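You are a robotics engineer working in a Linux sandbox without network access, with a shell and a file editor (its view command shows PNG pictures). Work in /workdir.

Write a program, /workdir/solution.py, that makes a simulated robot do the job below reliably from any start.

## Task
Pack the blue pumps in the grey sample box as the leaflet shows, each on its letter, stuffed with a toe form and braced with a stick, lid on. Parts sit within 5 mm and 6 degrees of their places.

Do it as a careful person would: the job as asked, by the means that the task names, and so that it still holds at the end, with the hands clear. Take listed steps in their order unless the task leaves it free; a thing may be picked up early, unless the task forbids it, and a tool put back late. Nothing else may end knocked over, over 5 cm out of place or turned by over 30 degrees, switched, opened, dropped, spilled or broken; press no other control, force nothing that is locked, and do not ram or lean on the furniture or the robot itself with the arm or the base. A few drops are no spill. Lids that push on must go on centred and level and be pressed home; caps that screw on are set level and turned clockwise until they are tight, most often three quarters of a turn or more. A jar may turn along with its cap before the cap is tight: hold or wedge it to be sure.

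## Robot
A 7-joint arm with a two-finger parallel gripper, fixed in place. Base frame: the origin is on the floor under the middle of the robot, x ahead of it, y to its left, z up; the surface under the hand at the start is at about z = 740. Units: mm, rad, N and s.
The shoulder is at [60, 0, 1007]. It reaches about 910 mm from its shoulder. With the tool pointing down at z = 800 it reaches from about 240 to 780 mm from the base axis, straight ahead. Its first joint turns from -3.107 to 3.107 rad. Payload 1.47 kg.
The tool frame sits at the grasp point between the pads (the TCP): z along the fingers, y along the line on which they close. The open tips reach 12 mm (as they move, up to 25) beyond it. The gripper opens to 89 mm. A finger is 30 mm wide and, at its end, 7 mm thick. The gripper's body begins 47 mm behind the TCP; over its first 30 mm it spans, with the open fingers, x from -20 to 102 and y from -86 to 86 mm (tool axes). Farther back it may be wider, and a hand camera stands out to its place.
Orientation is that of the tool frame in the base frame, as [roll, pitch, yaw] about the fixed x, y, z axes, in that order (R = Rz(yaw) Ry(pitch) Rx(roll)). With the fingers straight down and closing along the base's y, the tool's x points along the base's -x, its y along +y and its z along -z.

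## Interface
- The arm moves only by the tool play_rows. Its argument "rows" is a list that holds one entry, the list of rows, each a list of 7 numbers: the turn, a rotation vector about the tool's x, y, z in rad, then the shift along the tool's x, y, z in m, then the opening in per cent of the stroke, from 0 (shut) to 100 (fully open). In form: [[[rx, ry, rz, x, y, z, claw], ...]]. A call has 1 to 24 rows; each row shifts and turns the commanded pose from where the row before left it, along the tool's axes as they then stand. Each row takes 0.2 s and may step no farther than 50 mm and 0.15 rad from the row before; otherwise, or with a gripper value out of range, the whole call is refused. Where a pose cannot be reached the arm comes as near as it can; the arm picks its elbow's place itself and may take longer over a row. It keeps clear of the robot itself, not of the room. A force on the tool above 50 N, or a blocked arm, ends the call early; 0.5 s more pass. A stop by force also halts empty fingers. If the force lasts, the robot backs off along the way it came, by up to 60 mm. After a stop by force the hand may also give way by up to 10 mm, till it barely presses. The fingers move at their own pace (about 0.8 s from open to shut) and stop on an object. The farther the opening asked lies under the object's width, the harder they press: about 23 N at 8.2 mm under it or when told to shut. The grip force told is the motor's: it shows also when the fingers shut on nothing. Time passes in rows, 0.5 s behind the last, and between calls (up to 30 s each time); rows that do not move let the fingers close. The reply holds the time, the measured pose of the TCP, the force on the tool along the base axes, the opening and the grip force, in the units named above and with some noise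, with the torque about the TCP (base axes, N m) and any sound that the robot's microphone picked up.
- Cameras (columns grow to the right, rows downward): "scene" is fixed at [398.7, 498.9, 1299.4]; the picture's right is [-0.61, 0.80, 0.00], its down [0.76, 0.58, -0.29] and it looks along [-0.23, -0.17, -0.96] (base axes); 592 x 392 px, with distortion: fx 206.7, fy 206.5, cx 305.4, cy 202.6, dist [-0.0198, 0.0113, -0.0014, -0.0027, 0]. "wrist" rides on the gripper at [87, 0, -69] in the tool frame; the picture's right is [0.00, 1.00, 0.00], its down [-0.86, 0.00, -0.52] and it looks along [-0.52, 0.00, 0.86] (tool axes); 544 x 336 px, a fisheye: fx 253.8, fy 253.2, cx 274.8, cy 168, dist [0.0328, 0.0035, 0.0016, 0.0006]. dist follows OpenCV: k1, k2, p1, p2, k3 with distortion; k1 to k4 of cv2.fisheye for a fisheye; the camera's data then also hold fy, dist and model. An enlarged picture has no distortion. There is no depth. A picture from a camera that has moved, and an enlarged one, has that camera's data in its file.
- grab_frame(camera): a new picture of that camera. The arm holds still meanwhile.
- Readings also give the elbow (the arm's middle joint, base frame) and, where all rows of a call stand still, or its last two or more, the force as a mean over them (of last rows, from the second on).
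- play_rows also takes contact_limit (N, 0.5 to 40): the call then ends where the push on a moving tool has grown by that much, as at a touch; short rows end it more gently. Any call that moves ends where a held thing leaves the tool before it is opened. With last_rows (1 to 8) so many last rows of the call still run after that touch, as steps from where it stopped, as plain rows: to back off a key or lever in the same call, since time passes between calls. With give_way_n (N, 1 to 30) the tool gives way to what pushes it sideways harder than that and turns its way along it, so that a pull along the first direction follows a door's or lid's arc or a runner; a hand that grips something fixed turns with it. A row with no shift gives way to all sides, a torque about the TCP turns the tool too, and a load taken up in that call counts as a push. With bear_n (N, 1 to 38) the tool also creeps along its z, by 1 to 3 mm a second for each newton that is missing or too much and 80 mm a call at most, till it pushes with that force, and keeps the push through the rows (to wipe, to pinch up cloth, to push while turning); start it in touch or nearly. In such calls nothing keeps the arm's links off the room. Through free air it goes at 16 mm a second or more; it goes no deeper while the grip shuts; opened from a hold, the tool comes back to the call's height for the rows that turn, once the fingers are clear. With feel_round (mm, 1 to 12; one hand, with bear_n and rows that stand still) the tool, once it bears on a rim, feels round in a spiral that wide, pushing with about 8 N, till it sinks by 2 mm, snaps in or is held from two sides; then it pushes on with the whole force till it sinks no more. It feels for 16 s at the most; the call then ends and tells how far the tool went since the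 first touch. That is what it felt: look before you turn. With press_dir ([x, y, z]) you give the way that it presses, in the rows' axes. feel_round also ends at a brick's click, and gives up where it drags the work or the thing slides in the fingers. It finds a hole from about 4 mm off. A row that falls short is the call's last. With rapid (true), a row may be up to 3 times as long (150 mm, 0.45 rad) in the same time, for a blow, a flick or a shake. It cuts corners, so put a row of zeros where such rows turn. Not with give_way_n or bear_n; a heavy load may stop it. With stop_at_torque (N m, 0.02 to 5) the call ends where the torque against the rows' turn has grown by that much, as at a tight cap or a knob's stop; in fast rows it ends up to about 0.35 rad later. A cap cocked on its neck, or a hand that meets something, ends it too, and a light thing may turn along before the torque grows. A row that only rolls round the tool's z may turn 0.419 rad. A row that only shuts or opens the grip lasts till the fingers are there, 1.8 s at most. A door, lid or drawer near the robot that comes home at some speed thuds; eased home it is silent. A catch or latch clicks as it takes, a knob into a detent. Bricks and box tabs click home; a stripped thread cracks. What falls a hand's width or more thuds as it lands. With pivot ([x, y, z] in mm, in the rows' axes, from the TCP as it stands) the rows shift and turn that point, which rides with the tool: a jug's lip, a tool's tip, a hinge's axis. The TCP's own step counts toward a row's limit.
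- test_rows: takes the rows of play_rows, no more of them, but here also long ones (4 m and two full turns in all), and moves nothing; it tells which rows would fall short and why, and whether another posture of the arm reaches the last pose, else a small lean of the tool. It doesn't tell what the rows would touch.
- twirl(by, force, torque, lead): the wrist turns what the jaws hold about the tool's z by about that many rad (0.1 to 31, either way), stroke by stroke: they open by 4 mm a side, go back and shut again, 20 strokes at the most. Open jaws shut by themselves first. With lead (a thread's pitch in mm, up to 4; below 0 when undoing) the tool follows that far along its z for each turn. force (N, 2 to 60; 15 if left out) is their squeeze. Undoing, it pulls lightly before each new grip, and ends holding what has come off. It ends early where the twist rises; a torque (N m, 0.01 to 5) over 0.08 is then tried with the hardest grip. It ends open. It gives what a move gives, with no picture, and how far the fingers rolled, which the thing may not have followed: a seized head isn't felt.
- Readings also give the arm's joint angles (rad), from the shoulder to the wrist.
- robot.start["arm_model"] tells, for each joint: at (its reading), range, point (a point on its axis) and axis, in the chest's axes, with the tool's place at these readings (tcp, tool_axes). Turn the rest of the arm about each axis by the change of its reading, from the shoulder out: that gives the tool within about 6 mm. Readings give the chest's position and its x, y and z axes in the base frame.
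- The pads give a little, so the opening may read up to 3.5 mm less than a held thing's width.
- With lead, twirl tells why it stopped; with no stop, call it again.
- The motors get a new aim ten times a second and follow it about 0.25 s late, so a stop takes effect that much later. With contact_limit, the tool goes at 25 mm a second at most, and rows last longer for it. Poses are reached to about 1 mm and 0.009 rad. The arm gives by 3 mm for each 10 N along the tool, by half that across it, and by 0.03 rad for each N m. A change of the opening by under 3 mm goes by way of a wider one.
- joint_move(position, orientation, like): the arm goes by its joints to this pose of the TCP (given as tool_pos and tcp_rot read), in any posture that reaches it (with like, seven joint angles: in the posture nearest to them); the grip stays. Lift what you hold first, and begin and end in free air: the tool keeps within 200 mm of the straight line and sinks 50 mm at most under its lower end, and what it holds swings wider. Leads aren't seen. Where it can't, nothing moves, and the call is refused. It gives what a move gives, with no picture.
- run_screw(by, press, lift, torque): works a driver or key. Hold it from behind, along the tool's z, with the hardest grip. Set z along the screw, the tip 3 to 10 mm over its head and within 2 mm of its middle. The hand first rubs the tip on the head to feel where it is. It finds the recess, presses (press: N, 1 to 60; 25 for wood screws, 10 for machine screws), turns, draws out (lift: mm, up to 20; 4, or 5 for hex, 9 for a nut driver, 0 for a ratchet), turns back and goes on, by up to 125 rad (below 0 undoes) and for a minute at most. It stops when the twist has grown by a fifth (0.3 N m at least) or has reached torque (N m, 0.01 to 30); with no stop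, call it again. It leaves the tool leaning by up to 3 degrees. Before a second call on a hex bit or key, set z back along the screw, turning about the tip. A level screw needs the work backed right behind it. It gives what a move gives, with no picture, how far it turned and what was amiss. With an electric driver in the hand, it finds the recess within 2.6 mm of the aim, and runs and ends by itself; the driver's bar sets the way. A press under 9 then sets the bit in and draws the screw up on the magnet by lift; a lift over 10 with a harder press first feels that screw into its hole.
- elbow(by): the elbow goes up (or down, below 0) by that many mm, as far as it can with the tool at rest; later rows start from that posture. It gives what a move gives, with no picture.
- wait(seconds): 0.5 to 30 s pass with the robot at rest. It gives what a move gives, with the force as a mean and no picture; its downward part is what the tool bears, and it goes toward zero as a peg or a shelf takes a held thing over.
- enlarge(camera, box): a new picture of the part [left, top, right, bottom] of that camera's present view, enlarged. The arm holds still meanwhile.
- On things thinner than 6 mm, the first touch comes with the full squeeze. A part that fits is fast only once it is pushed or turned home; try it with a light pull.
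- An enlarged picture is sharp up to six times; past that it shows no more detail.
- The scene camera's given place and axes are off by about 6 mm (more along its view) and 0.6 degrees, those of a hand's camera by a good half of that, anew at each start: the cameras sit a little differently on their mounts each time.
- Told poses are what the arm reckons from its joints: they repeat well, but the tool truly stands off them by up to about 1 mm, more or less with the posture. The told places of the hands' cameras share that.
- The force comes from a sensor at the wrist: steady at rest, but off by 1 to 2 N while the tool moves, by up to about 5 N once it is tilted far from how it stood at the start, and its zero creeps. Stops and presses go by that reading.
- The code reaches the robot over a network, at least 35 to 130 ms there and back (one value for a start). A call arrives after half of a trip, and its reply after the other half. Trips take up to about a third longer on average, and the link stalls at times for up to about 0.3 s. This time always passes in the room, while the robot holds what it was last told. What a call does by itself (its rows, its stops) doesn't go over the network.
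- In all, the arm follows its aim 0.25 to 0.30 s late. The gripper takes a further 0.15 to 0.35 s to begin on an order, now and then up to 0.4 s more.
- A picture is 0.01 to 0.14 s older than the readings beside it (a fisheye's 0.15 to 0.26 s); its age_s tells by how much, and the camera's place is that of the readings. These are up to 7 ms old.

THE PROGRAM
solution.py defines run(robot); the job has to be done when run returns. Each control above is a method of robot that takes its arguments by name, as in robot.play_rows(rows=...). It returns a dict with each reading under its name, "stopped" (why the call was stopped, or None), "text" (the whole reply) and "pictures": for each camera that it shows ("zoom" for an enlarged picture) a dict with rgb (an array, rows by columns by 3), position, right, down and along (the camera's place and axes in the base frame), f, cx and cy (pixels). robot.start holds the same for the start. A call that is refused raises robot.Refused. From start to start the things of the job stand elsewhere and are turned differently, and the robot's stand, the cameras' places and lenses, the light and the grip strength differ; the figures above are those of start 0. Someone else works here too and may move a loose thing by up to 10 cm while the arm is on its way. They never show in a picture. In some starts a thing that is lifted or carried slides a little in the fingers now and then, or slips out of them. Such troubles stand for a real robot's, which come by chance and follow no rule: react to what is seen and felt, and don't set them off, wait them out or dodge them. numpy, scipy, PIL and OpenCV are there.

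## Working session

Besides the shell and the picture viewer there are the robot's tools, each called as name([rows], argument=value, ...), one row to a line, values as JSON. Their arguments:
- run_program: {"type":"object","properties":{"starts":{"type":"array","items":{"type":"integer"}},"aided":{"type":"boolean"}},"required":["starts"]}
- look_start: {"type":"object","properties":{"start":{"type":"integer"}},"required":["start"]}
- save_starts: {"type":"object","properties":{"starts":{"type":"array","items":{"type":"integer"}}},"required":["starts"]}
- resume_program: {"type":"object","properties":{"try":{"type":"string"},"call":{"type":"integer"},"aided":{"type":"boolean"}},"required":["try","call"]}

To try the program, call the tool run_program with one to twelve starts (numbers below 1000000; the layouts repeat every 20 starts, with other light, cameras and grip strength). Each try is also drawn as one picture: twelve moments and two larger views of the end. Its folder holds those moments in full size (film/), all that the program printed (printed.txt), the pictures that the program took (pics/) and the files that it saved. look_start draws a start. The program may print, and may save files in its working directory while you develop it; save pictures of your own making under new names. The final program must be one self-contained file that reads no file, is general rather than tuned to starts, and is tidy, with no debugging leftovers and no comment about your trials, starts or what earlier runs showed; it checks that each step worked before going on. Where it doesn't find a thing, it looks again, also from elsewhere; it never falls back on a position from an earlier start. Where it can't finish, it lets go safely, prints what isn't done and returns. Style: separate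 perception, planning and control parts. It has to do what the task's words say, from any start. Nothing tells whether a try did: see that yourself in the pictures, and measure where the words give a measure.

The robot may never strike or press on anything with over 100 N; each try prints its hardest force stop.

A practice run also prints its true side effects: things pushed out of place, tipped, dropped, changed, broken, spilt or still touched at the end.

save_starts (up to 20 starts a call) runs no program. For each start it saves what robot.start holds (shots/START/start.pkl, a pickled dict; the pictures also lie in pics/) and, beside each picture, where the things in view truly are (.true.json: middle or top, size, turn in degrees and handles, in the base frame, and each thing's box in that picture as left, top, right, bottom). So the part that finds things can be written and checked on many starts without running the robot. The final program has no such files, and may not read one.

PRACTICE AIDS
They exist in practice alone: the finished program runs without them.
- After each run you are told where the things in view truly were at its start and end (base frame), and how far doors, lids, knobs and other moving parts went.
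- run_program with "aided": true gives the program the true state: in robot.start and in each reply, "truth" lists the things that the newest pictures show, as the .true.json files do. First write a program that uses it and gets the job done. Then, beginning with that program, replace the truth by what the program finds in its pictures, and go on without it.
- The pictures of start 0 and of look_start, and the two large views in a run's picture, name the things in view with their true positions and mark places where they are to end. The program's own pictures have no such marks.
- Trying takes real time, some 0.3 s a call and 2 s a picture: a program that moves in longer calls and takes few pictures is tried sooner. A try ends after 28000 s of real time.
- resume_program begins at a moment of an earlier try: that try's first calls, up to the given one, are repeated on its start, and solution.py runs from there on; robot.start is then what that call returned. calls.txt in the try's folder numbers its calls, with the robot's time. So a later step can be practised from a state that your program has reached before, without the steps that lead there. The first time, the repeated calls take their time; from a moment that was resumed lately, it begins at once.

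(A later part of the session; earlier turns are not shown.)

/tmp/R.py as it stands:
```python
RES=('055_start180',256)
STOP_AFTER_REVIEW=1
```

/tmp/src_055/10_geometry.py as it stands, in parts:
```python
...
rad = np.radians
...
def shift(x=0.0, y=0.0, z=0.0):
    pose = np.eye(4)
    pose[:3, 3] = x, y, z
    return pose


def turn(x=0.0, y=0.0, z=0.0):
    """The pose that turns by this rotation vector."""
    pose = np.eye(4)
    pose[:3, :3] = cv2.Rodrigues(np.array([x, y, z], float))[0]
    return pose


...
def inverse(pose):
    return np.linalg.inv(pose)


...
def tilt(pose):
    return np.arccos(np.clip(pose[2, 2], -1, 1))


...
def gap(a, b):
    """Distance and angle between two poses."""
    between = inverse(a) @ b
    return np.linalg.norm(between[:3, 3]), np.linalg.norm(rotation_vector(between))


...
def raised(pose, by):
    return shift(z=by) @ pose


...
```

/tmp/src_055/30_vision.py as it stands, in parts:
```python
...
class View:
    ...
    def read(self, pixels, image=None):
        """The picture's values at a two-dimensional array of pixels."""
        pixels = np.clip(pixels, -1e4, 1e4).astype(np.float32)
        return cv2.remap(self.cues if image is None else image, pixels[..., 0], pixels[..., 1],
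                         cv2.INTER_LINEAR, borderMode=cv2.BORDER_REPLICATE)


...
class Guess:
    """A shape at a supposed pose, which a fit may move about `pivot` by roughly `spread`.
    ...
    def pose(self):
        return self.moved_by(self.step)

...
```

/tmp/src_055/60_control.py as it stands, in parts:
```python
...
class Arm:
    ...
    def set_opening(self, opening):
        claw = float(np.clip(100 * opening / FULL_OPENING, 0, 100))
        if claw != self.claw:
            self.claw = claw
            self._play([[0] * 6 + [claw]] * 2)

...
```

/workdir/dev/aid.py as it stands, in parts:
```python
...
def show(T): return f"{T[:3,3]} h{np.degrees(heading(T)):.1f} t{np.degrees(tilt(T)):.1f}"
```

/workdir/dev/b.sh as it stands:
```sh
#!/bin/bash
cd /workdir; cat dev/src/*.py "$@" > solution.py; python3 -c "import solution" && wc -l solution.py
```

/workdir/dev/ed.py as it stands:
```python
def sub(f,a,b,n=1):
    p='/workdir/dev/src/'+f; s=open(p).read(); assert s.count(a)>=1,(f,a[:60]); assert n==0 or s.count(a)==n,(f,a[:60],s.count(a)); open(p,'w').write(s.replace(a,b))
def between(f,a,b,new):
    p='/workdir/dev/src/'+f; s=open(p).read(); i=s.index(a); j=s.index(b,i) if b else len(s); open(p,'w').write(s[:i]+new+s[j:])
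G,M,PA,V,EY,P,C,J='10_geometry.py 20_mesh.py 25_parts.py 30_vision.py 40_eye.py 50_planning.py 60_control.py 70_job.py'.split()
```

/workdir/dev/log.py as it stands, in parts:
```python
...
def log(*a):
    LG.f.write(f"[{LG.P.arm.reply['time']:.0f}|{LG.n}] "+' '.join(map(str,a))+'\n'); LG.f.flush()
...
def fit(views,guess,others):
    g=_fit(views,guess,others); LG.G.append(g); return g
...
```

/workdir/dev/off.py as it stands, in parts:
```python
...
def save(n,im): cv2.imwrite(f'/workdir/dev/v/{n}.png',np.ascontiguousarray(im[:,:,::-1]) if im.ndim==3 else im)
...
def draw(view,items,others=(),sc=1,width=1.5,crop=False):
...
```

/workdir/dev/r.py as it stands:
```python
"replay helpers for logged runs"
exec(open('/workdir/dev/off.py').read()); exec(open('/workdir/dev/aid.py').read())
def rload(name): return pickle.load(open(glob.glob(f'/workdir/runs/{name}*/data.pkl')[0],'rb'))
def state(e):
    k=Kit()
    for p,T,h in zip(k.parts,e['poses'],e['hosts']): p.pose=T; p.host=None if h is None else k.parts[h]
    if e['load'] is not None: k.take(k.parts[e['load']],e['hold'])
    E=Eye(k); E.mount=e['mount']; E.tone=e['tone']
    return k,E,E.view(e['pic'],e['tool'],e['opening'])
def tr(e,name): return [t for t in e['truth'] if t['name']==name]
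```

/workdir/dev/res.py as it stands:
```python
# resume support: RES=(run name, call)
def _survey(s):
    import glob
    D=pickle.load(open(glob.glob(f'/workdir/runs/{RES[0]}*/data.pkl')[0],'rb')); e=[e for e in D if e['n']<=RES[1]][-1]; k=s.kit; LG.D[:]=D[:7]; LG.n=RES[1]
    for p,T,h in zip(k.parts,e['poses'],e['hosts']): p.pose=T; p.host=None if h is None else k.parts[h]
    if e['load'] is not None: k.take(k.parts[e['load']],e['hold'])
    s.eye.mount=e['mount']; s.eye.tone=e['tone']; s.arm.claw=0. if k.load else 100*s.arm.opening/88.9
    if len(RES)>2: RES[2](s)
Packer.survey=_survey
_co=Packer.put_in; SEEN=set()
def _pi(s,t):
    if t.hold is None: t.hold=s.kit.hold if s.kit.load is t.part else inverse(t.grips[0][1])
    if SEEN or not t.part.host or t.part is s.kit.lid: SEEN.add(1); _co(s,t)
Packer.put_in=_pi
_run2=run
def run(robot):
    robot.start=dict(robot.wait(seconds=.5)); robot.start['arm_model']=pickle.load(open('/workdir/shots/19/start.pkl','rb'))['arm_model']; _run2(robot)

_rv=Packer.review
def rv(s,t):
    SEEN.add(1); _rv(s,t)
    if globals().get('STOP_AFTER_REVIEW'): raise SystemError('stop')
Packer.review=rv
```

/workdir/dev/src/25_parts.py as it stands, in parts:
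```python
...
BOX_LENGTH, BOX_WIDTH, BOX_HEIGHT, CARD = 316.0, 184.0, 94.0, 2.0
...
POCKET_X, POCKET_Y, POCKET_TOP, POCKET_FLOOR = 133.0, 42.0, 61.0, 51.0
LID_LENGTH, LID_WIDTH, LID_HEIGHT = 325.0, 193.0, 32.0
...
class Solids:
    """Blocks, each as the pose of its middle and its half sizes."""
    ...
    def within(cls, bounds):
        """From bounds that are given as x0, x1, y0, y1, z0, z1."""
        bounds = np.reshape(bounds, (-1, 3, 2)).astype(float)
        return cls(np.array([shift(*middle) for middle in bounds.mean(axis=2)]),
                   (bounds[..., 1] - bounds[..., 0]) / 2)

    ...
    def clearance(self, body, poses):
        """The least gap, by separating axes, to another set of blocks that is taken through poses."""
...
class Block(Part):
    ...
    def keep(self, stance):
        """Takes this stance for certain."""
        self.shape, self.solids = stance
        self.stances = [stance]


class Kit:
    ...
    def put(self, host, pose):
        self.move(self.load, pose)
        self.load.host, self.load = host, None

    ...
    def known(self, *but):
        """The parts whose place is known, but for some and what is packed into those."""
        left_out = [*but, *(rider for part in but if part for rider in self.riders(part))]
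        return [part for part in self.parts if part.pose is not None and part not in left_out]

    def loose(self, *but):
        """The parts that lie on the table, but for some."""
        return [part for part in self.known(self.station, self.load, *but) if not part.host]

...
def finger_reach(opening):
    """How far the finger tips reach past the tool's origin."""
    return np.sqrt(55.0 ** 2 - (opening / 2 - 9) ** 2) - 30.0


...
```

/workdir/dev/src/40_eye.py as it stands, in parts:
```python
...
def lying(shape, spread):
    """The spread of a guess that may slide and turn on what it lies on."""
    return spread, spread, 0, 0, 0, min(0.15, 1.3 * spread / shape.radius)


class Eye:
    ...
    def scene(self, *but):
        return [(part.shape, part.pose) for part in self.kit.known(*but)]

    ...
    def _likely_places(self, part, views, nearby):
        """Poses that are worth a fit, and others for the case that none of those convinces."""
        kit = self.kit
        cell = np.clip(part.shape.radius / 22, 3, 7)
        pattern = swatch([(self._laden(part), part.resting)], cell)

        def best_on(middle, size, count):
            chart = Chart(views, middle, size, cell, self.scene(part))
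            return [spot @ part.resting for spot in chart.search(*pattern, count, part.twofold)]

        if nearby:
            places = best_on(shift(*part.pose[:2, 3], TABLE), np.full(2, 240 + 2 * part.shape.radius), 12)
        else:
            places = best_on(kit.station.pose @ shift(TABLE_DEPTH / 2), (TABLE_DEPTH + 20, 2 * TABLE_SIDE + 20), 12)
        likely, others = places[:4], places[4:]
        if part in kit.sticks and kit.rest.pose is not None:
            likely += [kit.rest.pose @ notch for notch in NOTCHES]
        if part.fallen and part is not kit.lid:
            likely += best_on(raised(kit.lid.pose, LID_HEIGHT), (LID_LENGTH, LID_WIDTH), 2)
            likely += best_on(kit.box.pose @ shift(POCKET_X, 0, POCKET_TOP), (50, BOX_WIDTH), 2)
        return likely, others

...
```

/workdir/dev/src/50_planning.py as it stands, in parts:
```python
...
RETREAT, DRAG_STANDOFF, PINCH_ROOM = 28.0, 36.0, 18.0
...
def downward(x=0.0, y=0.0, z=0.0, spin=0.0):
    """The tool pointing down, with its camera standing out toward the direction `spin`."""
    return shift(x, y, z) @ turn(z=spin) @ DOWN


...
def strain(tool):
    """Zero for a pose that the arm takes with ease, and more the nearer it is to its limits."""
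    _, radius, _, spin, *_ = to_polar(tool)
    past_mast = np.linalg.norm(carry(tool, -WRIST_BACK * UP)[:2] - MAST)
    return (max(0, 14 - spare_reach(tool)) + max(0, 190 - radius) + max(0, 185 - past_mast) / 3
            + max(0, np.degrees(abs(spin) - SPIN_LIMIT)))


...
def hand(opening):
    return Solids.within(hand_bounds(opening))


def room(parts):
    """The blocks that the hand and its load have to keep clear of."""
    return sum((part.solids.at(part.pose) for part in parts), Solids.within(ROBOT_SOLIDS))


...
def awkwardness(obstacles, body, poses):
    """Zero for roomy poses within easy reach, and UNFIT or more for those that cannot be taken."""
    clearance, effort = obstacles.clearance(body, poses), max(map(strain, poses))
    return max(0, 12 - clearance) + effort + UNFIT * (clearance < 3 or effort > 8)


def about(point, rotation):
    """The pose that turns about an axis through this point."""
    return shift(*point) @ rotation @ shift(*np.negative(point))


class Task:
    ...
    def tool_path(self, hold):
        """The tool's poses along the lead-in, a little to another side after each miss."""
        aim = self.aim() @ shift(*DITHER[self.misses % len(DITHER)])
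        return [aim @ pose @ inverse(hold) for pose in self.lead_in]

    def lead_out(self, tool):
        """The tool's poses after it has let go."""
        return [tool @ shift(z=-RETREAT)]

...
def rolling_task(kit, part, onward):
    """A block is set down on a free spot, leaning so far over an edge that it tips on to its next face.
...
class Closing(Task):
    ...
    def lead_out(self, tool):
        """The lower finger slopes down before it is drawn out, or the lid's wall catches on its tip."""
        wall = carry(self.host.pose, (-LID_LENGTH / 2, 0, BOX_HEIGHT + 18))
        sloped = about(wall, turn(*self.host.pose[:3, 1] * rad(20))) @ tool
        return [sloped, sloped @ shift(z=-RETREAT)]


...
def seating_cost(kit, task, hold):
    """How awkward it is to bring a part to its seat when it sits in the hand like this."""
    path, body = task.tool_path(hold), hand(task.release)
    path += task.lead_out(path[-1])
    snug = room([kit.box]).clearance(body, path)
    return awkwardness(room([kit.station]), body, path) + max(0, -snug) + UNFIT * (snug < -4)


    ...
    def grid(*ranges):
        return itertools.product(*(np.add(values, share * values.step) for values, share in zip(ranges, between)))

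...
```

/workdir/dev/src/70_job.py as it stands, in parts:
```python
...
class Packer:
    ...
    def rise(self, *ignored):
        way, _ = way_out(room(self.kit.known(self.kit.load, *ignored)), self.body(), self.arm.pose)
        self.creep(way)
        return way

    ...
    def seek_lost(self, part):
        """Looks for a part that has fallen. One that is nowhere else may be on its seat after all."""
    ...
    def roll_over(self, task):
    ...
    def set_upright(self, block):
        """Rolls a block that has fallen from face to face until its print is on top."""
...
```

resume_program(try="055_start180", call=256, aided=true)

```text
start 180: the program ran to its end; ended at 655 s after 46 calls; force stops 0; side effects: none; picture: runs/058_start180/film.png
truly, at the start (base frame, mm): sample box middle [365.0, 390.0, 787.0], turned -45.0 degrees; sample box lid middle [126.0, 577.0, 756.0], turned 44.0 degrees; box divider middle [252.0, 272.0, 775.0], turned -44.0 degrees; left blue pump middle [553.0, 119.0, 781.0], turned -136.0 degrees; pulp toe form middle [548.0, 238.0, 755.0], turned -130.0 degrees; shoe stick middle [721.0, 229.0, 759.0], turned -96.0 degrees; right blue pump middle [487.0, 27.0, 781.0], turned -131.0 degrees; pulp toe form middle [630.0, 157.0, 755.0], turned -135.0 degrees; shoe stick middle [726.0, 271.0, 759.0], turned -96.0 degrees; drying sachet middle [700.0, 94.0, 748.0], turned -37.0 degrees; heel tip carton middle [300.0, 748.0, 752.0], turned -111.0 degrees
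truly, at the end (base frame, mm): sample box middle [365.0, 390.0, 787.0], turned -45.0 degrees; sample box lid middle [56.0, 555.0, 756.0], turned 44.0 degrees; box divider middle [349.0, 407.0, 777.0], turned 135.0 degrees; left blue pump middle [378.0, 435.0, 783.0], turned -135.0 degrees; pulp toe form middle [276.0, 408.0, 763.0], turned 47.0 degrees; shoe stick middle [339.0, 346.0, 780.0], turned -139.0 degrees; right blue pump middle [313.0, 370.0, 783.0], turned 45.0 degrees; pulp toe form middle [418.0, 397.0, 763.0], turned -135.0 degrees; shoe stick middle [354.0, 460.0, 780.0], turned 40.0 degrees; drying sachet middle [431.0, 266.0, 800.0], turned -45.0 degrees; heel tip carton middle [488.0, 324.0, 804.0], turned 135.0 degrees; leaflet middle [510.0, 510.0, 963.0], turned -45.0 degrees; stick rest middle [724.0, 250.0, 750.0], turned -6.0 degrees
```

```bash
cd /workdir && d=$(ls -d runs/* | tail -1); echo $d; cut -c1-130 $d/log.txt | grep -v "  q " | sed '/FETCH sachet/q' | head -70
```

```text
runs/058_start180
[562|256] DELIVER carton
[562|257]   #7 refit carton OK m0.81 n90 c0.68 (-0.3,0.8,-2.0,-0.1|t0/0) dh [0.2 0.2 2.5] [ 0.1  0.3 -0.3]
[579|263]   #8 locat box OK m0.46 n125 c0.61 (0.3,-0.7,0.0,-0.3|t0/0) 
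[579|263]   #8 refit carton OK m0.82 n91 c0.65 (-0.8,-0.0,-1.7,-0.2|t1/1) dh [ 0.4 -0.4  0.2] [0.  0.8 0.4]
[579|263]   #8 track box OK m0.50 n165 c0.62 (0.2,-0.6,0.0,-0.4|t0/0) 
[583|265]   #9 refit carton OK m0.63 n89 c0.58 (-0.0,1.4,-0.9,-0.5|t2/1) dh [-0.8 -0.1 -0.4] [-0.1 -1.8  0. ]
[583|265]   #9 track box OK m0.53 n159 c0.59 (0.0,-0.3,0.0,-0.4|t0/0) 
[592|270]   #10 track carton OK m0.83 n70 c0.56 (-0.2,-0.4,0.5,-0.7|t0/0) 
[592|270] SEATED carton est [-0.7 -0.7  1.5] -0.3 true [-1.7 -0.6  1. ] -0.0
[592|270] FETCH sachet
```

```bash
cd /workdir && cat > /tmp/H.py <<'E'
def hook(s):
    k=s.kit; p=k.load; k.put(None,s.arm.pose@k.hold); s.arm.set_opening(57); s.rise(p); s.seek_lost(p)
STOP_AFTER_REVIEW=1
E
echo "RES=('055_start180',257,hook)" > /tmp/R.py; dev/b.sh dev/log.py dev/res.py /tmp/H.py /tmp/R.py
```

```text
2442 solution.py
```

resume_program(try="055_start180", call=257, aided=true)

```text
start 180: the program ran to its end; ended at 720 s after 80 calls; force stops 0; side effects: none; picture: runs/059_start180/film.png
truly, at the start (base frame, mm): sample box middle [365.0, 390.0, 787.0], turned -45.0 degrees; sample box lid middle [126.0, 577.0, 756.0], turned 44.0 degrees; box divider middle [252.0, 272.0, 775.0], turned -44.0 degrees; left blue pump middle [553.0, 119.0, 781.0], turned -136.0 degrees; pulp toe form middle [548.0, 238.0, 755.0], turned -130.0 degrees; shoe stick middle [721.0, 229.0, 759.0], turned -96.0 degrees; right blue pump middle [487.0, 27.0, 781.0], turned -131.0 degrees; pulp toe form middle [630.0, 157.0, 755.0], turned -135.0 degrees; shoe stick middle [726.0, 271.0, 759.0], turned -96.0 degrees; drying sachet middle [700.0, 94.0, 748.0], turned -37.0 degrees; heel tip carton middle [300.0, 748.0, 752.0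], turned -111.0 degrees
truly, at the end (base frame, mm): sample box middle [365.0, 390.0, 787.0], turned -45.0 degrees; sample box lid middle [56.0, 555.0, 756.0], turned 44.0 degrees; box divider middle [349.0, 407.0, 777.0], turned 135.0 degrees; left blue pump middle [378.0, 435.0, 783.0], turned -135.0 degrees; pulp toe form middle [276.0, 408.0, 763.0], turned 47.0 degrees; shoe stick middle [339.0, 346.0, 780.0], turned -139.0 degrees; right blue pump middle [313.0, 370.0, 783.0], turned 45.0 degrees; pulp toe form middle [418.0, 397.0, 763.0], turned -135.0 degrees; shoe stick middle [354.0, 460.0, 780.0], turned 40.0 degrees; drying sachet middle [430.0, 265.0, 800.0], turned -45.0 degrees; heel tip carton middle [488.0, 326.0, 804.0], turned -45.0 degrees; leaflet middle [510.0, 510.0, 963.0], turned -45.0 degrees; stick rest middle [724.0, 250.0, 750.0], turned -6.0 degrees
```

```bash
cd /workdir && d=$(ls -d runs/* | tail -1); echo $d; cut -c1-130 $d/log.txt | grep -v "  q " | sed '/FETCH sachet/q' | head -70
```

```text
runs/059_start180
[573|262]   #7 locat carton OK m0.75 n47 c0.61 (0.8,0.6,0.0,-0.4|t0/0) [51. 29. 24.]
[573|262] SET_UPRIGHT carton
[580|268]   #9 locat carton OK m0.85 n118 c0.67 (0.6,0.7,0.0,-0.4|t0/0) [51. 29. 24.]
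[580|268] FETCH carton
[580|268] DRAG carton
[592|272]   #10 locat carton OK m0.86 n90 c0.66 (0.7,0.5,0.0,-0.2|t0/0) 
[596|274]   #11 still carton OK m0.85 n127 c0.76 (0.7,0.5,0.0,-0.2|t0/0) fit(0.9,-0.0,0.0,0.0|t0/0)
[602|277]   MOVED heel tip carton [-26.   5.  -1.] tilt 0
[602|277]   STOP row 9: the force on the tool changed by as much F [ 0.4 -0.6  3. ] w 45.1
[613|283]   #12 locat carton OK m0.70 n45 c0.68 (-0.4,1.7,0.0,-0.7|t0/0) 
[618|287]   #13 locat carton OK m0.85 n94 c0.68 (-0.2,1.2,0.0,-0.3|t0/0) 
[624|289]   #14 still carton OK m0.86 n109 c0.76 (-0.2,1.2,0.0,-0.3|t0/0) fit(-0.5,0.8,0.0,-0.2|t0/0)
[628|291]   shut 50.8
[636|293] DELIVER carton
[636|294]   #15 refit carton OK m0.82 n110 c0.79 (0.1,-0.2,0.4,-0.2|t1/0) dh [0.1 0.8 0.8] [0.5 0.3 0. ]
[651|299]   #16 locat box OK m0.55 n128 c0.66 (0.2,-0.8,0.0,-0.2|t0/0) 
[651|299]   #16 refit carton OK m0.83 n97 c0.66 (0.7,0.4,-0.1,0.4|t1/1) dh [-0.3 -0.3 -0.5] [-0.4 -0.8 -0.4]
[651|299]   #16 track box OK m0.65 n177 c0.69 (0.2,-0.6,0.0,-0.2|t0/0) 
[655|301]   #17 refit carton OK m0.82 n96 c0.68 (-0.1,-0.5,-0.3,-0.5|t1/0) dh [-0.1 -0.4  0.6] [ 0.6 -0.2  0.3]
[655|301]   #17 track box OK m0.57 n170 c0.66 (0.2,-0.8,0.0,-0.2|t0/0) 
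[658|302]   STOP row 12: the force on the tool changed by as muc F [ 0.2 -0.1 -0.1] w 50.8
[663|306]   #18 track carton OK m0.82 n75 c0.62 (-0.8,0.5,0.9,-0.1|t0/0) 
[663|306] SEATED carton est [0.2 1.6 1.9] 0.1 true [-0.3  0.8  1. ] -0.0
[663|306] FETCH sachet
```

```bash
cd /workdir && cat > /tmp/H.py <<'E'
def hook(s):
    k=s.kit; p=k.load; k.put(None,s.arm.pose@k.hold); s.arm.set_opening(57); s.rise(p); s.seek_lost(p)
    p.keep(p.tipped[0]); s.roll_over(rolling_task(k,p,False))
    p=k.sachet; s.seek_lost(p)
    for i in range(2):
        p.keep((p.shape,p.solids)); s.roll_over(rolling_task(k,p,i>0))
    log('HOOK DONE')
STOP_AFTER_REVIEW=1
E
dev/b.sh dev/log.py dev/res.py /tmp/H.py /tmp/R.py
```

```text
2447 solution.py
```

resume_program(try="055_start180", call=257, aided=true)

```text
start 180: the program ran to its end; ended at 1582 s after 514 calls; force stops 0; side effects: none; picture: runs/060_start180/film.png
truly, at the start (base frame, mm): sample box middle [365.0, 390.0, 787.0], turned -45.0 degrees; sample box lid middle [126.0, 577.0, 756.0], turned 44.0 degrees; box divider middle [252.0, 272.0, 775.0], turned -44.0 degrees; left blue pump middle [553.0, 119.0, 781.0], turned -136.0 degrees; pulp toe form middle [548.0, 238.0, 755.0], turned -130.0 degrees; shoe stick middle [721.0, 229.0, 759.0], turned -96.0 degrees; right blue pump middle [487.0, 27.0, 781.0], turned -131.0 degrees; pulp toe form middle [630.0, 157.0, 755.0], turned -135.0 degrees; shoe stick middle [726.0, 271.0, 759.0], turned -96.0 degrees; drying sachet middle [700.0, 94.0, 748.0], turned -37.0 degrees; heel tip carton middle [300.0, 748.0, 752.0], turned -111.0 degrees
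truly, at the end (base frame, mm): sample box middle [365.0, 390.0, 787.0], turned -45.0 degrees; sample box lid middle [56.0, 555.0, 756.0], turned 44.0 degrees; box divider middle [349.0, 407.0, 777.0], turned 135.0 degrees; left blue pump middle [378.0, 435.0, 783.0], turned -135.0 degrees; pulp toe form middle [276.0, 408.0, 763.0], turned 47.0 degrees; shoe stick middle [339.0, 346.0, 780.0], turned -139.0 degrees; right blue pump middle [313.0, 370.0, 783.0], turned 45.0 degrees; pulp toe form middle [418.0, 397.0, 763.0], turned -135.0 degrees; shoe stick middle [354.0, 460.0, 780.0], turned 40.0 degrees; drying sachet middle [429.0, 266.0, 800.0], turned -45.0 degrees; heel tip carton middle [489.0, 324.0, 804.0], turned 134.0 degrees; leaflet middle [510.0, 510.0, 963.0], turned -45.0 degrees; stick rest middle [724.0, 250.0, 750.0], turned -6.0 degrees
truly, parts that move: pink shoebox right inner wall turns from 90 (shut) to 0 (open) degrees: 0 at the start, 0 to 0 on the way, 0 at the end
```

```bash
cd /workdir && d=$(ls -d runs/* | tail -1); echo $d; cut -c1-130 $d/log.txt | grep -vE "  q | still | box OK|FETCH|DELIVER|shut|refit.*OK" | sed '/REVIEW/q' | head -90
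```

```text
runs/060_start180
[573|262]   #7 locat carton OK m0.75 n46 c0.60 (0.9,0.7,0.0,-0.5|t0/0) [51. 29. 24.]
[573|262] ROLL_OVER carton
[573|262] DRAG carton
[582|266]   #8 locat carton OK m0.85 n91 c0.68 (0.2,0.7,0.0,-0.3|t0/0) 
[594|271]   MOVED heel tip carton [-38.  23.   0.] tilt 0
[606|277]   #10 locat carton OK m0.70 n47 c0.59 (-0.4,1.6,0.0,-0.3|t0/0) 
[619|282]   #11 locat carton OK m0.81 n104 c0.69 (-0.4,1.1,0.0,-0.2|t0/0) 
[650|293]   SLIDE carton [1.3 0.4 4.6] at [335. 339. 250.] tilt 3
[660|295]   short 2.7 0.001 q [ 59 -54 -80 164 -54  11 -18]
[673|302]   SLIDE carton [-8.6  0.2  0.1] at [  72. -270.   15.] tilt 90
[683|307]   #16 locat carton OK m0.82 n48 c0.68 (-0.5,0.1,-3.0,-89.6|t0/90) [51. 24. 29.]
[688|311]   #17 locat sachet OK m0.50 n35 c0.42 (-0.5,0.0,0.0,2.9|t0/0) [50. 30. 16.]
[688|311] ROLL_OVER sachet
[698|316]   #18 locat sachet OK m0.62 n63 c0.48 (-1.3,-0.1,0.0,1.5|t0/0) 
[703|318] PRINT Once more: the sachet is not under the hand.
[713|322]   #20 locat sachet OK m0.49 n35 c0.39 (-0.3,0.6,0.0,1.1|t0/0) [50. 30. 16.]
[713|322] ROLL_OVER sachet
[721|325]   #21 locat sachet OK m0.64 n63 c0.49 (-1.2,0.4,0.0,0.9|t0/0) 
[755|341]   SLIDE sachet [-2.8 -0.  -2.8] at [ 142. -377.   15.] tilt 90
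[768|347]   #26 locat sachet OK m0.67 n39 c0.78 (1.0,0.1,-7.0,0.0|t0/90) [50. 16. 30.]
[768|347] HOOK DONE
[768|347] SET_UPRIGHT carton
[775|353]   #28 locat carton OK m0.84 n98 c0.75 (-0.6,0.2,-3.0,-89.7|t0/90) [51. 24. 29.]
[775|353] ROLL_OVER carton
[809|354]   short 4.2 0.012 q [ 18  -6  61 117   9  34  -7]
[819|363]   #31 locat lid OK m0.62 n329 c0.93 (-1.8,-1.1,0.0,-0.5|t0/0) 
[819|363]   #31 locat stick rest OK m0.81 n289 c0.95 (1.1,0.8,0.0,-0.3|t0/0) 
[819|363]   #31 locat carton OK m0.82 n76 c0.70 (1.0,0.1,-3.0,90.0|t0/90) 
[819|363]   #31 locat sachet OK m0.49 n32 c0.90 (-508.9,506.8,25.0,-38.3|t0/90) [50. 16. 30.]
[819|363] PRINT Once more: the carton cannot be gripped where it lies.
[830|366]   #32 locat carton OK m0.79 n36 c0.63 (-0.5,-0.0,-3.0,-89.8|t0/90) [51. 24. 29.]
[837|372]   #34 locat carton OK m0.85 n97 c0.74 (-0.7,0.1,-3.0,-89.7|t0/90) [51. 24. 29.]
[837|372] ROLL_OVER carton
[844|376]   #35 locat carton OK m0.85 n85 c0.79 (-0.8,0.2,-3.0,-89.6|t0/90) 
[893|397]   #40 locat carton OK m0.82 n50 c0.73 (0.3,-10.1,-23.0,-0.0|t0/148) [51. 29. 24.]
[900|403]   #42 locat carton OK m0.84 n104 c0.78 (0.3,-10.0,-23.0,-0.1|t0/148) [51. 29. 24.]
[900|403] ROLL_OVER carton
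[910|407]   #43 locat carton OK m0.85 n84 c0.87 (0.4,-10.3,-23.0,-0.1|t0/148) 
[948|423]   STOP row 11: the force on the tool changed by as muc F [ 0.5  1.4 -0.4] w 50.8
[949|424]   SLIDE carton [-6.5 -0.7 -2.7] at [  72. -270.   15.] tilt 90
[959|429]   #48 locat carton OK m0.81 n48 c0.71 (-0.6,0.6,-3.0,-89.5|t0/90) [51. 24. 29.]
[966|435]   #50 locat carton OK m0.84 n98 c0.75 (-0.7,0.6,-3.0,-89.6|t0/90) [51. 24. 29.]
[966|435] ROLL_OVER carton
[974|440]   #51 locat carton OK m0.86 n84 c0.75 (-1.1,0.6,-3.0,-89.7|t0/90) 
[998|450]   SLIDE carton [-3.2 -0.2  2.6] at [ 119. -270.  185.] tilt 33
[1009|455]   STOP row 11: the force on the tool changed by as muc F [0.3 0.9 0.9] w 50.8
[1011|456]   SLIDE carton [-11.5  -0.1  -0.8] at [ 130. -271.   12.] tilt 0
[1023|461]   #56 locat carton OK m0.81 n50 c0.53 (2.6,1.3,0.0,-0.3|t0/0) [51. 29. 24.]
[1030|467]   #58 locat carton OK m0.85 n105 c0.54 (1.2,1.1,0.0,-0.4|t0/0) [51. 29. 24.]
[1037|471]   #59 locat carton OK m0.84 n79 c0.66 (0.7,1.0,0.0,-0.4|t0/0) 
[1073|489]   #64 track carton OK m0.78 n51 c0.45 (-0.5,-1.1,0.9,0.1|t0/0) 
[1073|489] SEATED carton est [-0.2 -1.9  1.9] -0.5 true [-1.  -1.4  1. ] -1.0
[1073|489] SET_UPRIGHT sachet
[1082|495]   #66 locat sachet OK m0.43 n86 c0.78 (-509.0,506.6,25.0,-41.3|t0/90) [50. 16. 30.]
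[1082|495] ROLL_OVER sachet
[1090|499]   #67 locat sachet OK m0.35 n72 c0.62 (-505.2,513.1,25.0,-59.0|t0/90) 
[1090|499] PRINT Once more: the sachet is not where it was.
[1095|503]   #68 locat sachet FAIL m0.44 n33 c0.87 (-505.2,513.1,-7.0,-59.0|t0/90) [50. 16. 30.]
[1109|513]   #71 locat sachet OK m0.44 n53 c0.87 (-498.7,518.2,25.0,28.7|t0/90) [50. 16. 30.]
[1121|519]   #73 locat sachet OK m0.36 n75 c0.72 (-494.6,521.3,25.0,40.4|t0/90) [30. 16. 50.]
[1121|519] ROLL_OVER sachet
[1130|523]   #74 locat sachet FAIL m0.36 n78 c0.59 (-494.6,521.3,25.0,40.4|t0/90) 
[1134|526]   #75 locat sachet OK m0.42 n24 c0.78 (-493.6,520.9,25.0,37.0|t0/90) 
[1134|526] PRINT Once more: the sachet is not where it was.
[1137|529]   #76 locat sachet FAIL m0.44 n33 c0.84 (-493.6,520.9,-7.0,37.0|t0/90) [50. 16. 30.]
[1150|538]   #79 locat sachet OK m0.47 n23 c0.93 (514.5,-501.7,25.0,-84.3|t0/90) [50. 16. 30.]
[1162|544]   #81 locat sachet FAIL m0.41 n93 c0.69 (514.5,-501.7,25.0,-84.3|t0/90) [50. 16. 30.]
[1167|547]   #82 locat sachet OK m0.45 n43 c0.83 (505.4,-508.8,25.0,-83.1|t0/90) [50. 16. 30.]
[1174|553]   #84 locat sachet OK m0.44 n80 c0.79 (509.4,-506.6,25.0,-43.8|t0/90) [50. 16. 30.]
[1174|553] ROLL_OVER sachet
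[1184|557]   #85 locat sachet OK m0.46 n87 c0.67 (514.5,-502.8,25.0,-52.3|t0/90) 
[1188|559] PRINT Once more: the sachet is not under the hand.
[1196|563]   #87 locat sachet FAIL m0.45 n33 c0.80 (514.5,-502.8,-7.0,-52.3|t0/90) [50. 16. 30.]
[1209|572]   #90 locat sachet OK m0.46 n34 c0.88 (523.0,-510.5,25.0,-85.7|t0/90) [50. 30. 16.]
[1221|578]   #92 locat sachet OK m0.44 n86 c0.73 (510.1,-505.2,25.0,-45.1|t0/90) [50. 16. 30.]
[1221|578] ROLL_OVER sachet
[1230|581]   #93 locat sachet OK m0.41 n87 c0.65 (514.9,-502.5,25.0,-52.1|t0/90) 
[1238|585] PRINT Once more: the fingers have not closed on the sachet.
[1249|590]   #95 locat sachet FAIL m0.44 n33 c0.80 (514.6,-502.8,-7.0,-52.2|t0/90) [50. 16. 30.]
[1262|599]   #98 locat sachet OK m0.48 n18 c0.93 (520.5,-510.5,25.0,-83.0|t0/90) [50. 30. 16.]
[1271|602]   #99 locat sachet FAIL m0.45 n33 c0.79 (520.5,-510.5,-7.0,-83.0|t0/90) [50. 16. 30.]
[1283|611]   #102 locat sachet OK m0.46 n32 c0.89 (509.1,-506.7,25.0,-37.7|t0/90) [50. 16. 30.]
[1296|617]   #104 locat sachet OK m0.41 n68 c0.70 (509.3,-506.3,25.0,-40.1|t0/90) [50. 16. 30.]
[1296|617] ROLL_OVER sachet
[1306|621]   #105 locat sachet OK m0.46 n88 c0.71 (514.1,-502.6,25.0,-51.5|t0/90) 
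[1306|621] PRINT Once more: the sachet is not where it was.
[1313|625]   #106 locat sachet FAIL m0.44 n33 c0.80 (514.1,-502.6,-7.0,-51.5|t0/90) [50. 16. 30.]
[1326|634]   #109 locat sachet OK m0.46 n21 c0.86 (502.7,-499.2,-7.0,-57.4|t0/90) [30. 16. 50.]
[1334|635]   short 4.5 0.012 q [ 63 -14  24 150  16  12 -12]
[1338|640]   #111 locat sachet OK m0.44 n45 c0.71 (507.9,-500.1,-7.0,-61.4|t0/90) [30. 16. 50.]
```

```bash
cd /workdir && export OMP_NUM_THREADS=1 OPENBLAS_NUM_THREADS=1 && cat > /tmp/a.py <<'E'
exec(open('/workdir/dev/r.py').read())
import time
D=rload('060_start180')
k,E,v=state(D[29]); p=k.carton; p.keep(p.tipped[1]); s=k.sachet; s.keep(s.tipped[1])
S=inverse(k.station.pose)
t0=time.time(); t=rolling_task(k,p,False); print(time.time()-t0, show(t.seat), show(S@p.pose), show(S@s.pose))
around, body = room(k.known(p)), hand(t.opening)
for _,turned in t.turns:
    tool=p.pose@turned@t.grips[0][1]
    print('pick',around.clearance(body,[tool,tool@shift(z=-32)]),strain(tool),strain(tool@shift(z=-32)),'seat',seating_cost(k,t,inverse(t.grips[0][1])))
path=t.tool_path(inverse(t.grips[0][1])); print([ (round(room([k.station]).clearance(hand(t.release),[q]),1),round(strain(q),1)) for q in path+t.lead_out(path[-1])])
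for b in (k.carton,k.sachet):
  for st in b.tipped:
    b.keep(st); t=rolling_task(k,b,False); g=t.grips[0][1]; fl=Solids.within([-900,900,-900,900,-40,0])
    print(b.name,(b.shape.high-b.shape.low).round(),round(fl.clearance(hand(t.opening),[g]),1),round(fl.clearance(hand(t.release),[t.lead_in[-1]@g]),1), round(np.degrees(tilt(t.seat))))
s.keep(s.tipped[1])
V=[state(D[i])[2] for i in (29,30,31)]
for vs in [V]+[[x] for x in V]:
    g=fit(vs,Guess(s.shape,s.pose,lying(s.shape,6)),E.scene(s)); print(round(g.merit,2),round(g.seen),round(g.colour,2),round(g.support,2))
save('a',grid([draw(x,[(s.shape,s.pose)],E.scene(s),sc=4,crop=300) for x in V],3))
E
python3 /tmp/a.py
```

```text
0.17514586448669434 [ 225.7 -270.    10.1] h90.0 t58.8 [  71.6 -269.7    0. ] h-89.7 t0.0 [ 143.  -377.4    0. ] h-44.0 t0.0
pick 6.7130673592419114 0.0 0.0 seat 110.70423013217469
pick 6.7130673592419114 0.0 0.0 seat 110.70423013217469
[(np.float64(6.0), 0.0), (np.float64(6.0), 0.0), (np.float64(2.3), np.float64(1.0))]
carton [51. 29. 24.] 6.7 7.6 71
carton [51. 24. 29.] 6.7 8.6 59
carton [29. 24. 51.] 5.3 11.6 45
sachet [50. 30. 16.] 6.6 4.7 82
sachet [50. 16. 30.] 6.6 8.6 48
sachet [30. 16. 50.] 5.3 10.9 38
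0.35 34 0.47 0.43
0.0 0 0.0 0.0
0.4 24 0.45 0.53
0.25 9 0.61 0.46
```

View /workdir/dev/v/a.png

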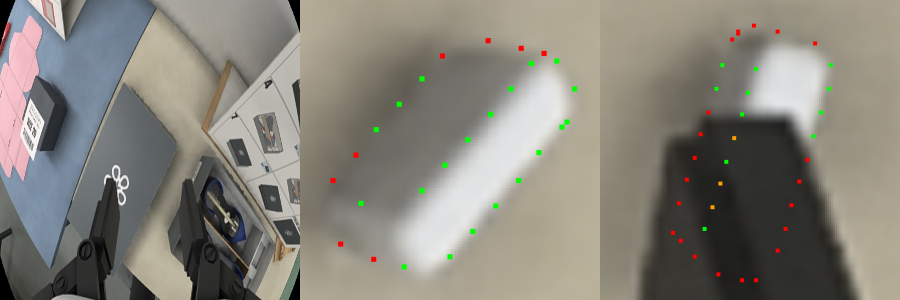

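```bash
cd /workdir && sed -n '/def clearance/,/^$/p' dev/src/10_geometry.py; export OMP_NUM_THREADS=1 OPENBLAS_NUM_THREADS=1 && cat > /tmp/a.py <<'E'
exec(open('/workdir/dev/r.py').read())
D=rload('060_start180')
kit,E,v=state(D[29]); part=p=kit.carton; p.keep(p.tipped[1]); s=kit.sachet; s.keep(s.tipped[1])
length, width, height = part.shape.high - part.shape.low
grip = shift(z=10.5) @ turn(x=rad(-24)) @ downward(0, 0, finger_reach(length), np.pi / 2)
tipping = about((0, -width / 2, 0), turn(x=np.arctan2(width, height) + rad(20)))
around, body = room(kit.loose(part)), hand(length + 14); R=[]
for x in (100,160,220):
  for y in range(-360,361,90):
    for a in range(0,360,45):
        spot=shift(x,y)@turn(z=rad(a))
        tools = [kit.station.pose @ spot @ pose @ shift(z=z) for pose in (grip, tipping @ grip) for z in (0, -RETREAT)]
        R.append((max(map(strain, tools)) + max(0, 60 - around.clearance(body, tools)),x,y,a,max(map(strain, tools)),around.clearance(body, tools),room([kit.station]).clearance(body,tools)))
print(np.array(sorted(R)[:12]).round(1)); print([q.name for q in kit.loose(part)])
E
python3 /tmp/a.py
```

```text
[[  21.4  220.  -270.    90.     1.    39.6    1.9]
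 [  23.8  100.  -270.    90.     0.    36.2    6.7]
 [  27.4  160.  -270.   270.     0.    32.6    6.7]
 [  32.9  160.  -270.    90.     0.    27.1    6.7]
 [  33.   100.  -270.   270.     0.    27.     6.7]
 [  33.4  100.  -270.    45.     0.8   27.4    6.7]
 [  33.6  220.  -360.   135.     0.    26.4    6.7]
 [  38.6  160.  -270.    45.     0.    21.4    6.7]
 [  38.8  220.  -270.   270.     0.    21.2    6.7]
 [  39.5  100.  -270.     0.     0.    20.5    6.7]
 [  44.7  100.  -270.   225.     0.    15.3    6.7]
 [  45.7  100.  -360.   270.     0.    14.3    6.7]]
['box', 'lid', 'stick rest', 'sachet']
```

```bash
cd /workdir && cat > /tmp/e.py <<'E'
exec(open('dev/ed.py').read())
sub(P,'''    around, body = room(kit.loose(part)), hand(length + 14)

    def cost(spot):
        tools = [kit.station.pose @ spot @ pose @ shift(z=z) for pose in (grip, tipping @ grip) for z in (0, -RETREAT)]
        return max(map(strain, tools)) + max(0, 60 - around.clearance(body, tools)) + gap(tools[0], part.pose)[0] / 50
''','''    fixed, loose, body = room([kit.station]), room(kit.loose(part)), hand(length + 14)

    def cost(spot):
        tools = [kit.station.pose @ spot @ pose @ shift(z=z) for pose in (grip, tipping @ grip) for z in (0, -RETREAT)]
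        return (3 * awkwardness(fixed, body, [raised(tool, 6) for tool in tools])
                + max(0, 50 - loose.clearance(body, tools)) + gap(tools[0], part.pose)[0] / 50)
''')
sub(EY,'''            likely += best_on(raised(kit.lid.pose, LID_HEIGHT), (LID_LENGTH, LID_WIDTH), 2)
            likely += best_on(kit.box.pose @ shift(POCKET_X, 0, POCKET_TOP), (50, BOX_WIDTH), 2)
''','''            landings = best_on(raised(kit.lid.pose, LID_HEIGHT), (LID_LENGTH, LID_WIDTH), 2)
            landings += best_on(kit.box.pose @ shift(POCKET_X, 0, POCKET_TOP), (50, BOX_WIDTH), 2)
            likely += [spot for spot in landings if gap(spot, part.pose)[0] < 250]
''')
E
python3 /tmp/e.py; grep -n "" runs/053_start161/log.txt | sed -n 152,166p | cut -c1-120; cat > /tmp/H.py <<'E'
def hook(s):
    k=s.kit; p=k.load; k.put(None,s.arm.pose@k.hold); s.arm.set_opening(57); s.rise(p); s.seek_lost(p)
    s.set_upright(p)
    for i in range(2):
        if i==0: p.keep(p.upright)
        else: p.keep((p.shape,p.solids))
        s.roll_over(rolling_task(k,p,i>0))
    log('HOOK DONE')
STOP_AFTER_REVIEW=1
E
echo "RES=('053_start161',274,hook)" > /tmp/R.py; dev/b.sh dev/log.py dev/res.py /tmp/H.py /tmp/R.py
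```

```text
152:[582|271] DELIVER sachet
153:[582|272]   #66 refit sachet OK m0.71 n115 c0.63 (2.4,3.6,-0.8,-0.5|t2/0) dh [0.4 0.7 1. ] [-1.1  1.2  0.3]
154:[589|274]   SLIDE sachet [-35.7   3.3 139.7] at [ 180. -200.    8.] tilt 180
155:[589|274]   STOP row 23: the held thing left the tool; the comma F [-0.8  1.2  0. ] w 15.0
156:[589|274] PRINT Once more: stopped in row 23: the held thing left the tool; the commanded pose is now the 
157:[591|276]   #67 track sachet FAIL m0.00 n136 c0.02 (32.1,26.6,138.8,-47.4|t0/180) 
158:[591|276] SEATED sachet est [ 13.9 -22.4  87.8] -18.5 true [ -3. -62. -51.] 29.0
159:[606|283]   #69 locat box OK m0.58 n267 c0.55 (1.8,-1.4,0.0,-0.0|t0/0) 
160:[606|283]   #69 track box OK m0.61 n337 c0.49 (1.9,-1.6,0.0,-0.0|t0/0) 
161:[610|286]   #70 find_ sachet FAIL m0.16 n97 c0.17 (31.6,25.6,138.8,-47.6|t0/180) 
162:[616|289]   #71 locat sachet FAIL m0.32 n18 c0.65 (31.6,25.6,0.0,-47.6|t0/180) 
163:[622|292]   q [ -7 -12  37 124  13  35 -10] r 538
164:[630|299]   #74 locat sachet OK m0.34 n59 c0.60 (-1.9,2.2,0.0,1.4|t0/180) 
165:[630|299] PRINT Once more: the sachet is not in the box.
166:[630|299] FETCH sachet
2450 solution.py
```

resume_program(try="053_start161", call=274, aided=true)

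```text
start 161: the program ran to its end; ended at 1387 s after 411 calls; force stops 0; side effects: none; picture: runs/061_start161/film.png
truly, at the start (base frame, mm): sample box middle [522.0, -7.0, 787.0], turned -90.0 degrees; sample box lid middle [501.0, 333.0, 756.0], turned 3.0 degrees; box divider middle [360.0, 45.0, 775.0], turned -93.0 degrees; left blue pump middle [468.0, -314.0, 781.0], turned 180.0 degrees; pulp toe form middle [559.0, -215.0, 755.0], turned -179.0 degrees; shoe stick middle [634.0, -359.0, 759.0], turned -166.0 degrees; right blue pump middle [364.0, -326.0, 781.0], turned 177.0 degrees; pulp toe form middle [556.0, -334.0, 755.0], turned -180.0 degrees; shoe stick middle [675.0, -349.0, 759.0], turned -166.0 degrees; drying sachet middle [547.0, -405.0, 748.0], turned -89.0 degrees; heel tip carton middle [736.0, 248.0, 752.0], turned -162.0 degrees; leaflet middle [722.0, 0.0, 963.0], turned -90.0 degrees
truly, at the end (base frame, mm): sample box middle [522.0, -7.0, 787.0], turned -90.0 degrees; sample box lid middle [441.0, 348.0, 756.0], turned 3.0 degrees; box divider middle [522.0, 15.0, 777.0], turned 90.0 degrees; left blue pump middle [563.0, 16.0, 783.0], turned -179.0 degrees; pulp toe form middle [565.0, -39.0, 763.0], turned -178.0 degrees; shoe stick middle [472.0, -20.0, 781.0], turned -1.0 degrees; right blue pump middle [471.0, 16.0, 783.0], turned 0.0 degrees; pulp toe form middle [472.0, 69.0, 763.0], turned -1.0 degrees; shoe stick middle [563.0, 50.0, 780.0], turned -174.0 degrees; drying sachet middle [480.0, -141.0, 800.0], turned 91.0 degrees; heel tip carton middle [564.0, -141.0, 804.0], turned 90.0 degrees; leaflet middle [722.0, 0.0, 963.0], turned -90.0 degrees; stick rest middle [654.0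, -354.0, 750.0], turned -76.0 degrees
truly, parts that move: pink shoebox right inner wall turns from 90 (shut) to 0 (open) degrees: 0 at the start, 0 to 0 on the way, 0 at the end
```

```bash
cd /workdir && d=$(ls -d runs/* | tail -1); echo $d; cut -c1-130 $d/log.txt | grep -vE "  q | still.*OK| box OK|FETCH|DELIVER|shut|refit.*OK" | sed '/REVIEW/q' | head -60
```

```text
runs/061_start161
[597|278]   #7 locat sachet OK m0.55 n35 c0.84 (-3.9,-0.8,0.0,3.9|t0/180) [50. 30. 16.]
[597|278] SET_UPRIGHT sachet
[604|284]   #9 locat sachet OK m0.57 n88 c0.87 (-3.5,-0.0,0.0,2.3|t0/180) [50. 30. 16.]
[604|284] ROLL_OVER sachet
[604|284] DRAG sachet
[616|288]   #10 locat sachet OK m0.64 n63 c0.83 (-2.4,-0.7,0.0,0.9|t0/180) 
[626|293]   MOVED drying sachet [-15. -14.   0.] tilt 180
[637|299]   #12 locat sachet OK m0.55 n35 c0.86 (-3.4,-0.8,0.0,-0.9|t0/180) 
[643|303]   #13 locat sachet OK m0.63 n62 c0.76 (-2.4,-1.7,0.0,-0.9|t0/180) 
[666|312]   SLIDE sachet [3.9 1.6 2.3] at [ 146. -372.  186.] tilt 105
[667|313]   SLIDE sachet [-119.8    7.4   85.7] at [ 156. -394.   15.] tilt 90
[667|313]   STOP row 6: the held thing left the tool; the comman F [ 1.1  0.3 -1.1] w 0.0
[667|313] PRINT Once more: stopped in row 6: the held thing left the tool; the commanded pose is now the m
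[675|318]   #16 locat sachet OK m0.56 n29 c0.71 (0.4,-2.3,-7.0,-1.6|t0/90) [50. 16. 30.]
[681|324]   #18 locat sachet OK m0.58 n81 c0.65 (0.6,-2.3,-7.0,-1.5|t0/90) [50. 16. 30.]
[681|324] ROLL_OVER sachet
[690|328]   #19 locat sachet OK m0.48 n73 c0.39 (0.7,-1.1,-7.0,0.4|t0/90) 
[709|337]   SLIDE sachet [ 37.7  -0.8 156.9] at [ 184. -373.    8.] tilt 180
[709|337]   STOP row 10: the held thing left the tool; the comma F [-0.1  0.2 -0.2] w 0.0
[709|337] PRINT Once more: stopped in row 10: the held thing left the tool; the commanded pose is now the 
[714|341]   #22 locat sachet OK m0.58 n35 c0.74 (0.8,-2.8,0.0,-2.3|t0/180) [50. 30. 16.]
[720|347]   #24 locat sachet OK m0.59 n87 c0.80 (1.1,-3.1,0.0,-2.8|t0/180) [50. 30. 16.]
[720|347] ROLL_OVER sachet
[728|351]   #25 locat sachet OK m0.62 n62 c0.67 (1.6,-1.9,0.0,-0.8|t0/180) 
[750|360]   SLIDE sachet [1.4 1.2 3.2] at [ 145. -374.  156.] tilt 97
[761|366]   SLIDE sachet [-3.   0.9 -2.3] at [ 145. -375.   15.] tilt 90
[773|372]   #30 locat sachet OK m0.64 n29 c0.76 (0.8,-2.9,-7.0,-0.5|t0/90) [50. 16. 30.]
[780|379]   #32 locat sachet OK m0.59 n81 c0.71 (0.7,-2.5,-7.0,-0.7|t0/90) [50. 16. 30.]
[780|379] ROLL_OVER sachet
[788|383]   #33 locat sachet OK m0.49 n74 c0.39 (-0.6,-1.4,-7.0,-0.7|t0/90) 
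[808|392]   SLIDE sachet [ 48.2 -10.4 151.8] at [ 182. -360.    8.] tilt 180
[808|392]   STOP row 11: the held thing left the tool; the comma F [0.  0.2 0. ] w 0.0
[808|392] PRINT Once more: stopped in row 11: the held thing left the tool; the commanded pose is now the 
[813|396]   #36 locat sachet OK m0.58 n35 c0.82 (1.5,-2.8,0.0,-3.4|t0/180) [50. 30. 16.]
[819|402]   #38 locat sachet OK m0.61 n87 c0.85 (1.2,-2.2,0.0,-0.9|t0/180) [50. 30. 16.]
[819|402] ROLL_OVER sachet
[827|406]   #39 locat sachet OK m0.66 n62 c0.63 (0.7,-1.2,0.0,-0.7|t0/180) 
[861|422]   SLIDE sachet [-5.  -0.  -3.4] at [ 143. -377.   15.] tilt 90
[873|428]   #44 locat sachet OK m0.65 n39 c0.74 (-1.6,-1.9,-7.0,-0.2|t0/90) [50. 16. 30.]
[882|436]   #46 locat sachet OK m0.62 n76 c0.74 (-1.5,-1.4,-7.0,-0.4|t0/90) [50. 16. 30.]
[882|436] ROLL_OVER sachet
[891|440]   #47 locat sachet OK m0.52 n73 c0.40 (-1.2,-0.4,-7.0,-0.3|t0/90) 
[912|449]   SLIDE sachet [-1.6 -2.3  0.2] at [ 161. -354.  170.] tilt 65
[927|456]   SLIDE sachet [-13.    0.6   6.3] at [ 178. -342.    8.] tilt 0
[938|461]   #52 locat sachet OK m0.58 n35 c0.41 (-1.1,2.9,0.0,3.2|t0/0) [50. 30. 16.]
[944|467]   #54 locat sachet OK m0.60 n88 c0.42 (-0.7,3.0,0.0,-1.0|t0/0) [50. 30. 16.]
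[944|467] ROLL_OVER sachet
[954|471]   #55 locat sachet OK m0.69 n92 c0.64 (-0.3,4.0,0.0,0.9|t0/0) 
[976|480]   SLIDE sachet [ 3.5 -1.  -0.4] at [ 156. -379.  159.] tilt 44
[980|481]   SLIDE sachet [0.7 1.9 1.5] at [ 146. -374.  154.] tilt 81
[991|487]   SLIDE sachet [-2.5  0.7 -2.4] at [ 144. -377.   15.] tilt 90
[1002|492]   #60 locat sachet OK m0.66 n39 c0.69 (-1.0,-2.8,-7.0,-0.5|t0/90) [50. 16. 30.]
[1002|492] ROLL_OVER sachet
[1010|496]   #61 locat sachet OK m0.50 n73 c0.40 (-1.3,-1.3,-7.0,-0.1|t0/90) 
[1023|502]   SLIDE sachet [24.1  1.1 49.8] at [ 145. -377.   15.] tilt 90
[1023|502]   STOP row 9: the held thing left the tool; the comman F [-0.1  2.1  0.2] w 0.0
[1023|502] PRINT Once more: stopped in row 9: the held thing left the tool; the commanded pose is now the m
[1032|507]   #63 locat sachet OK m0.60 n29 c0.71 (-1.3,-2.2,-7.0,-19.3|t0/90) [50. 16. 30.]
[1032|507] HOOK DONE
[1032|507] SET_UPRIGHT sachet
```

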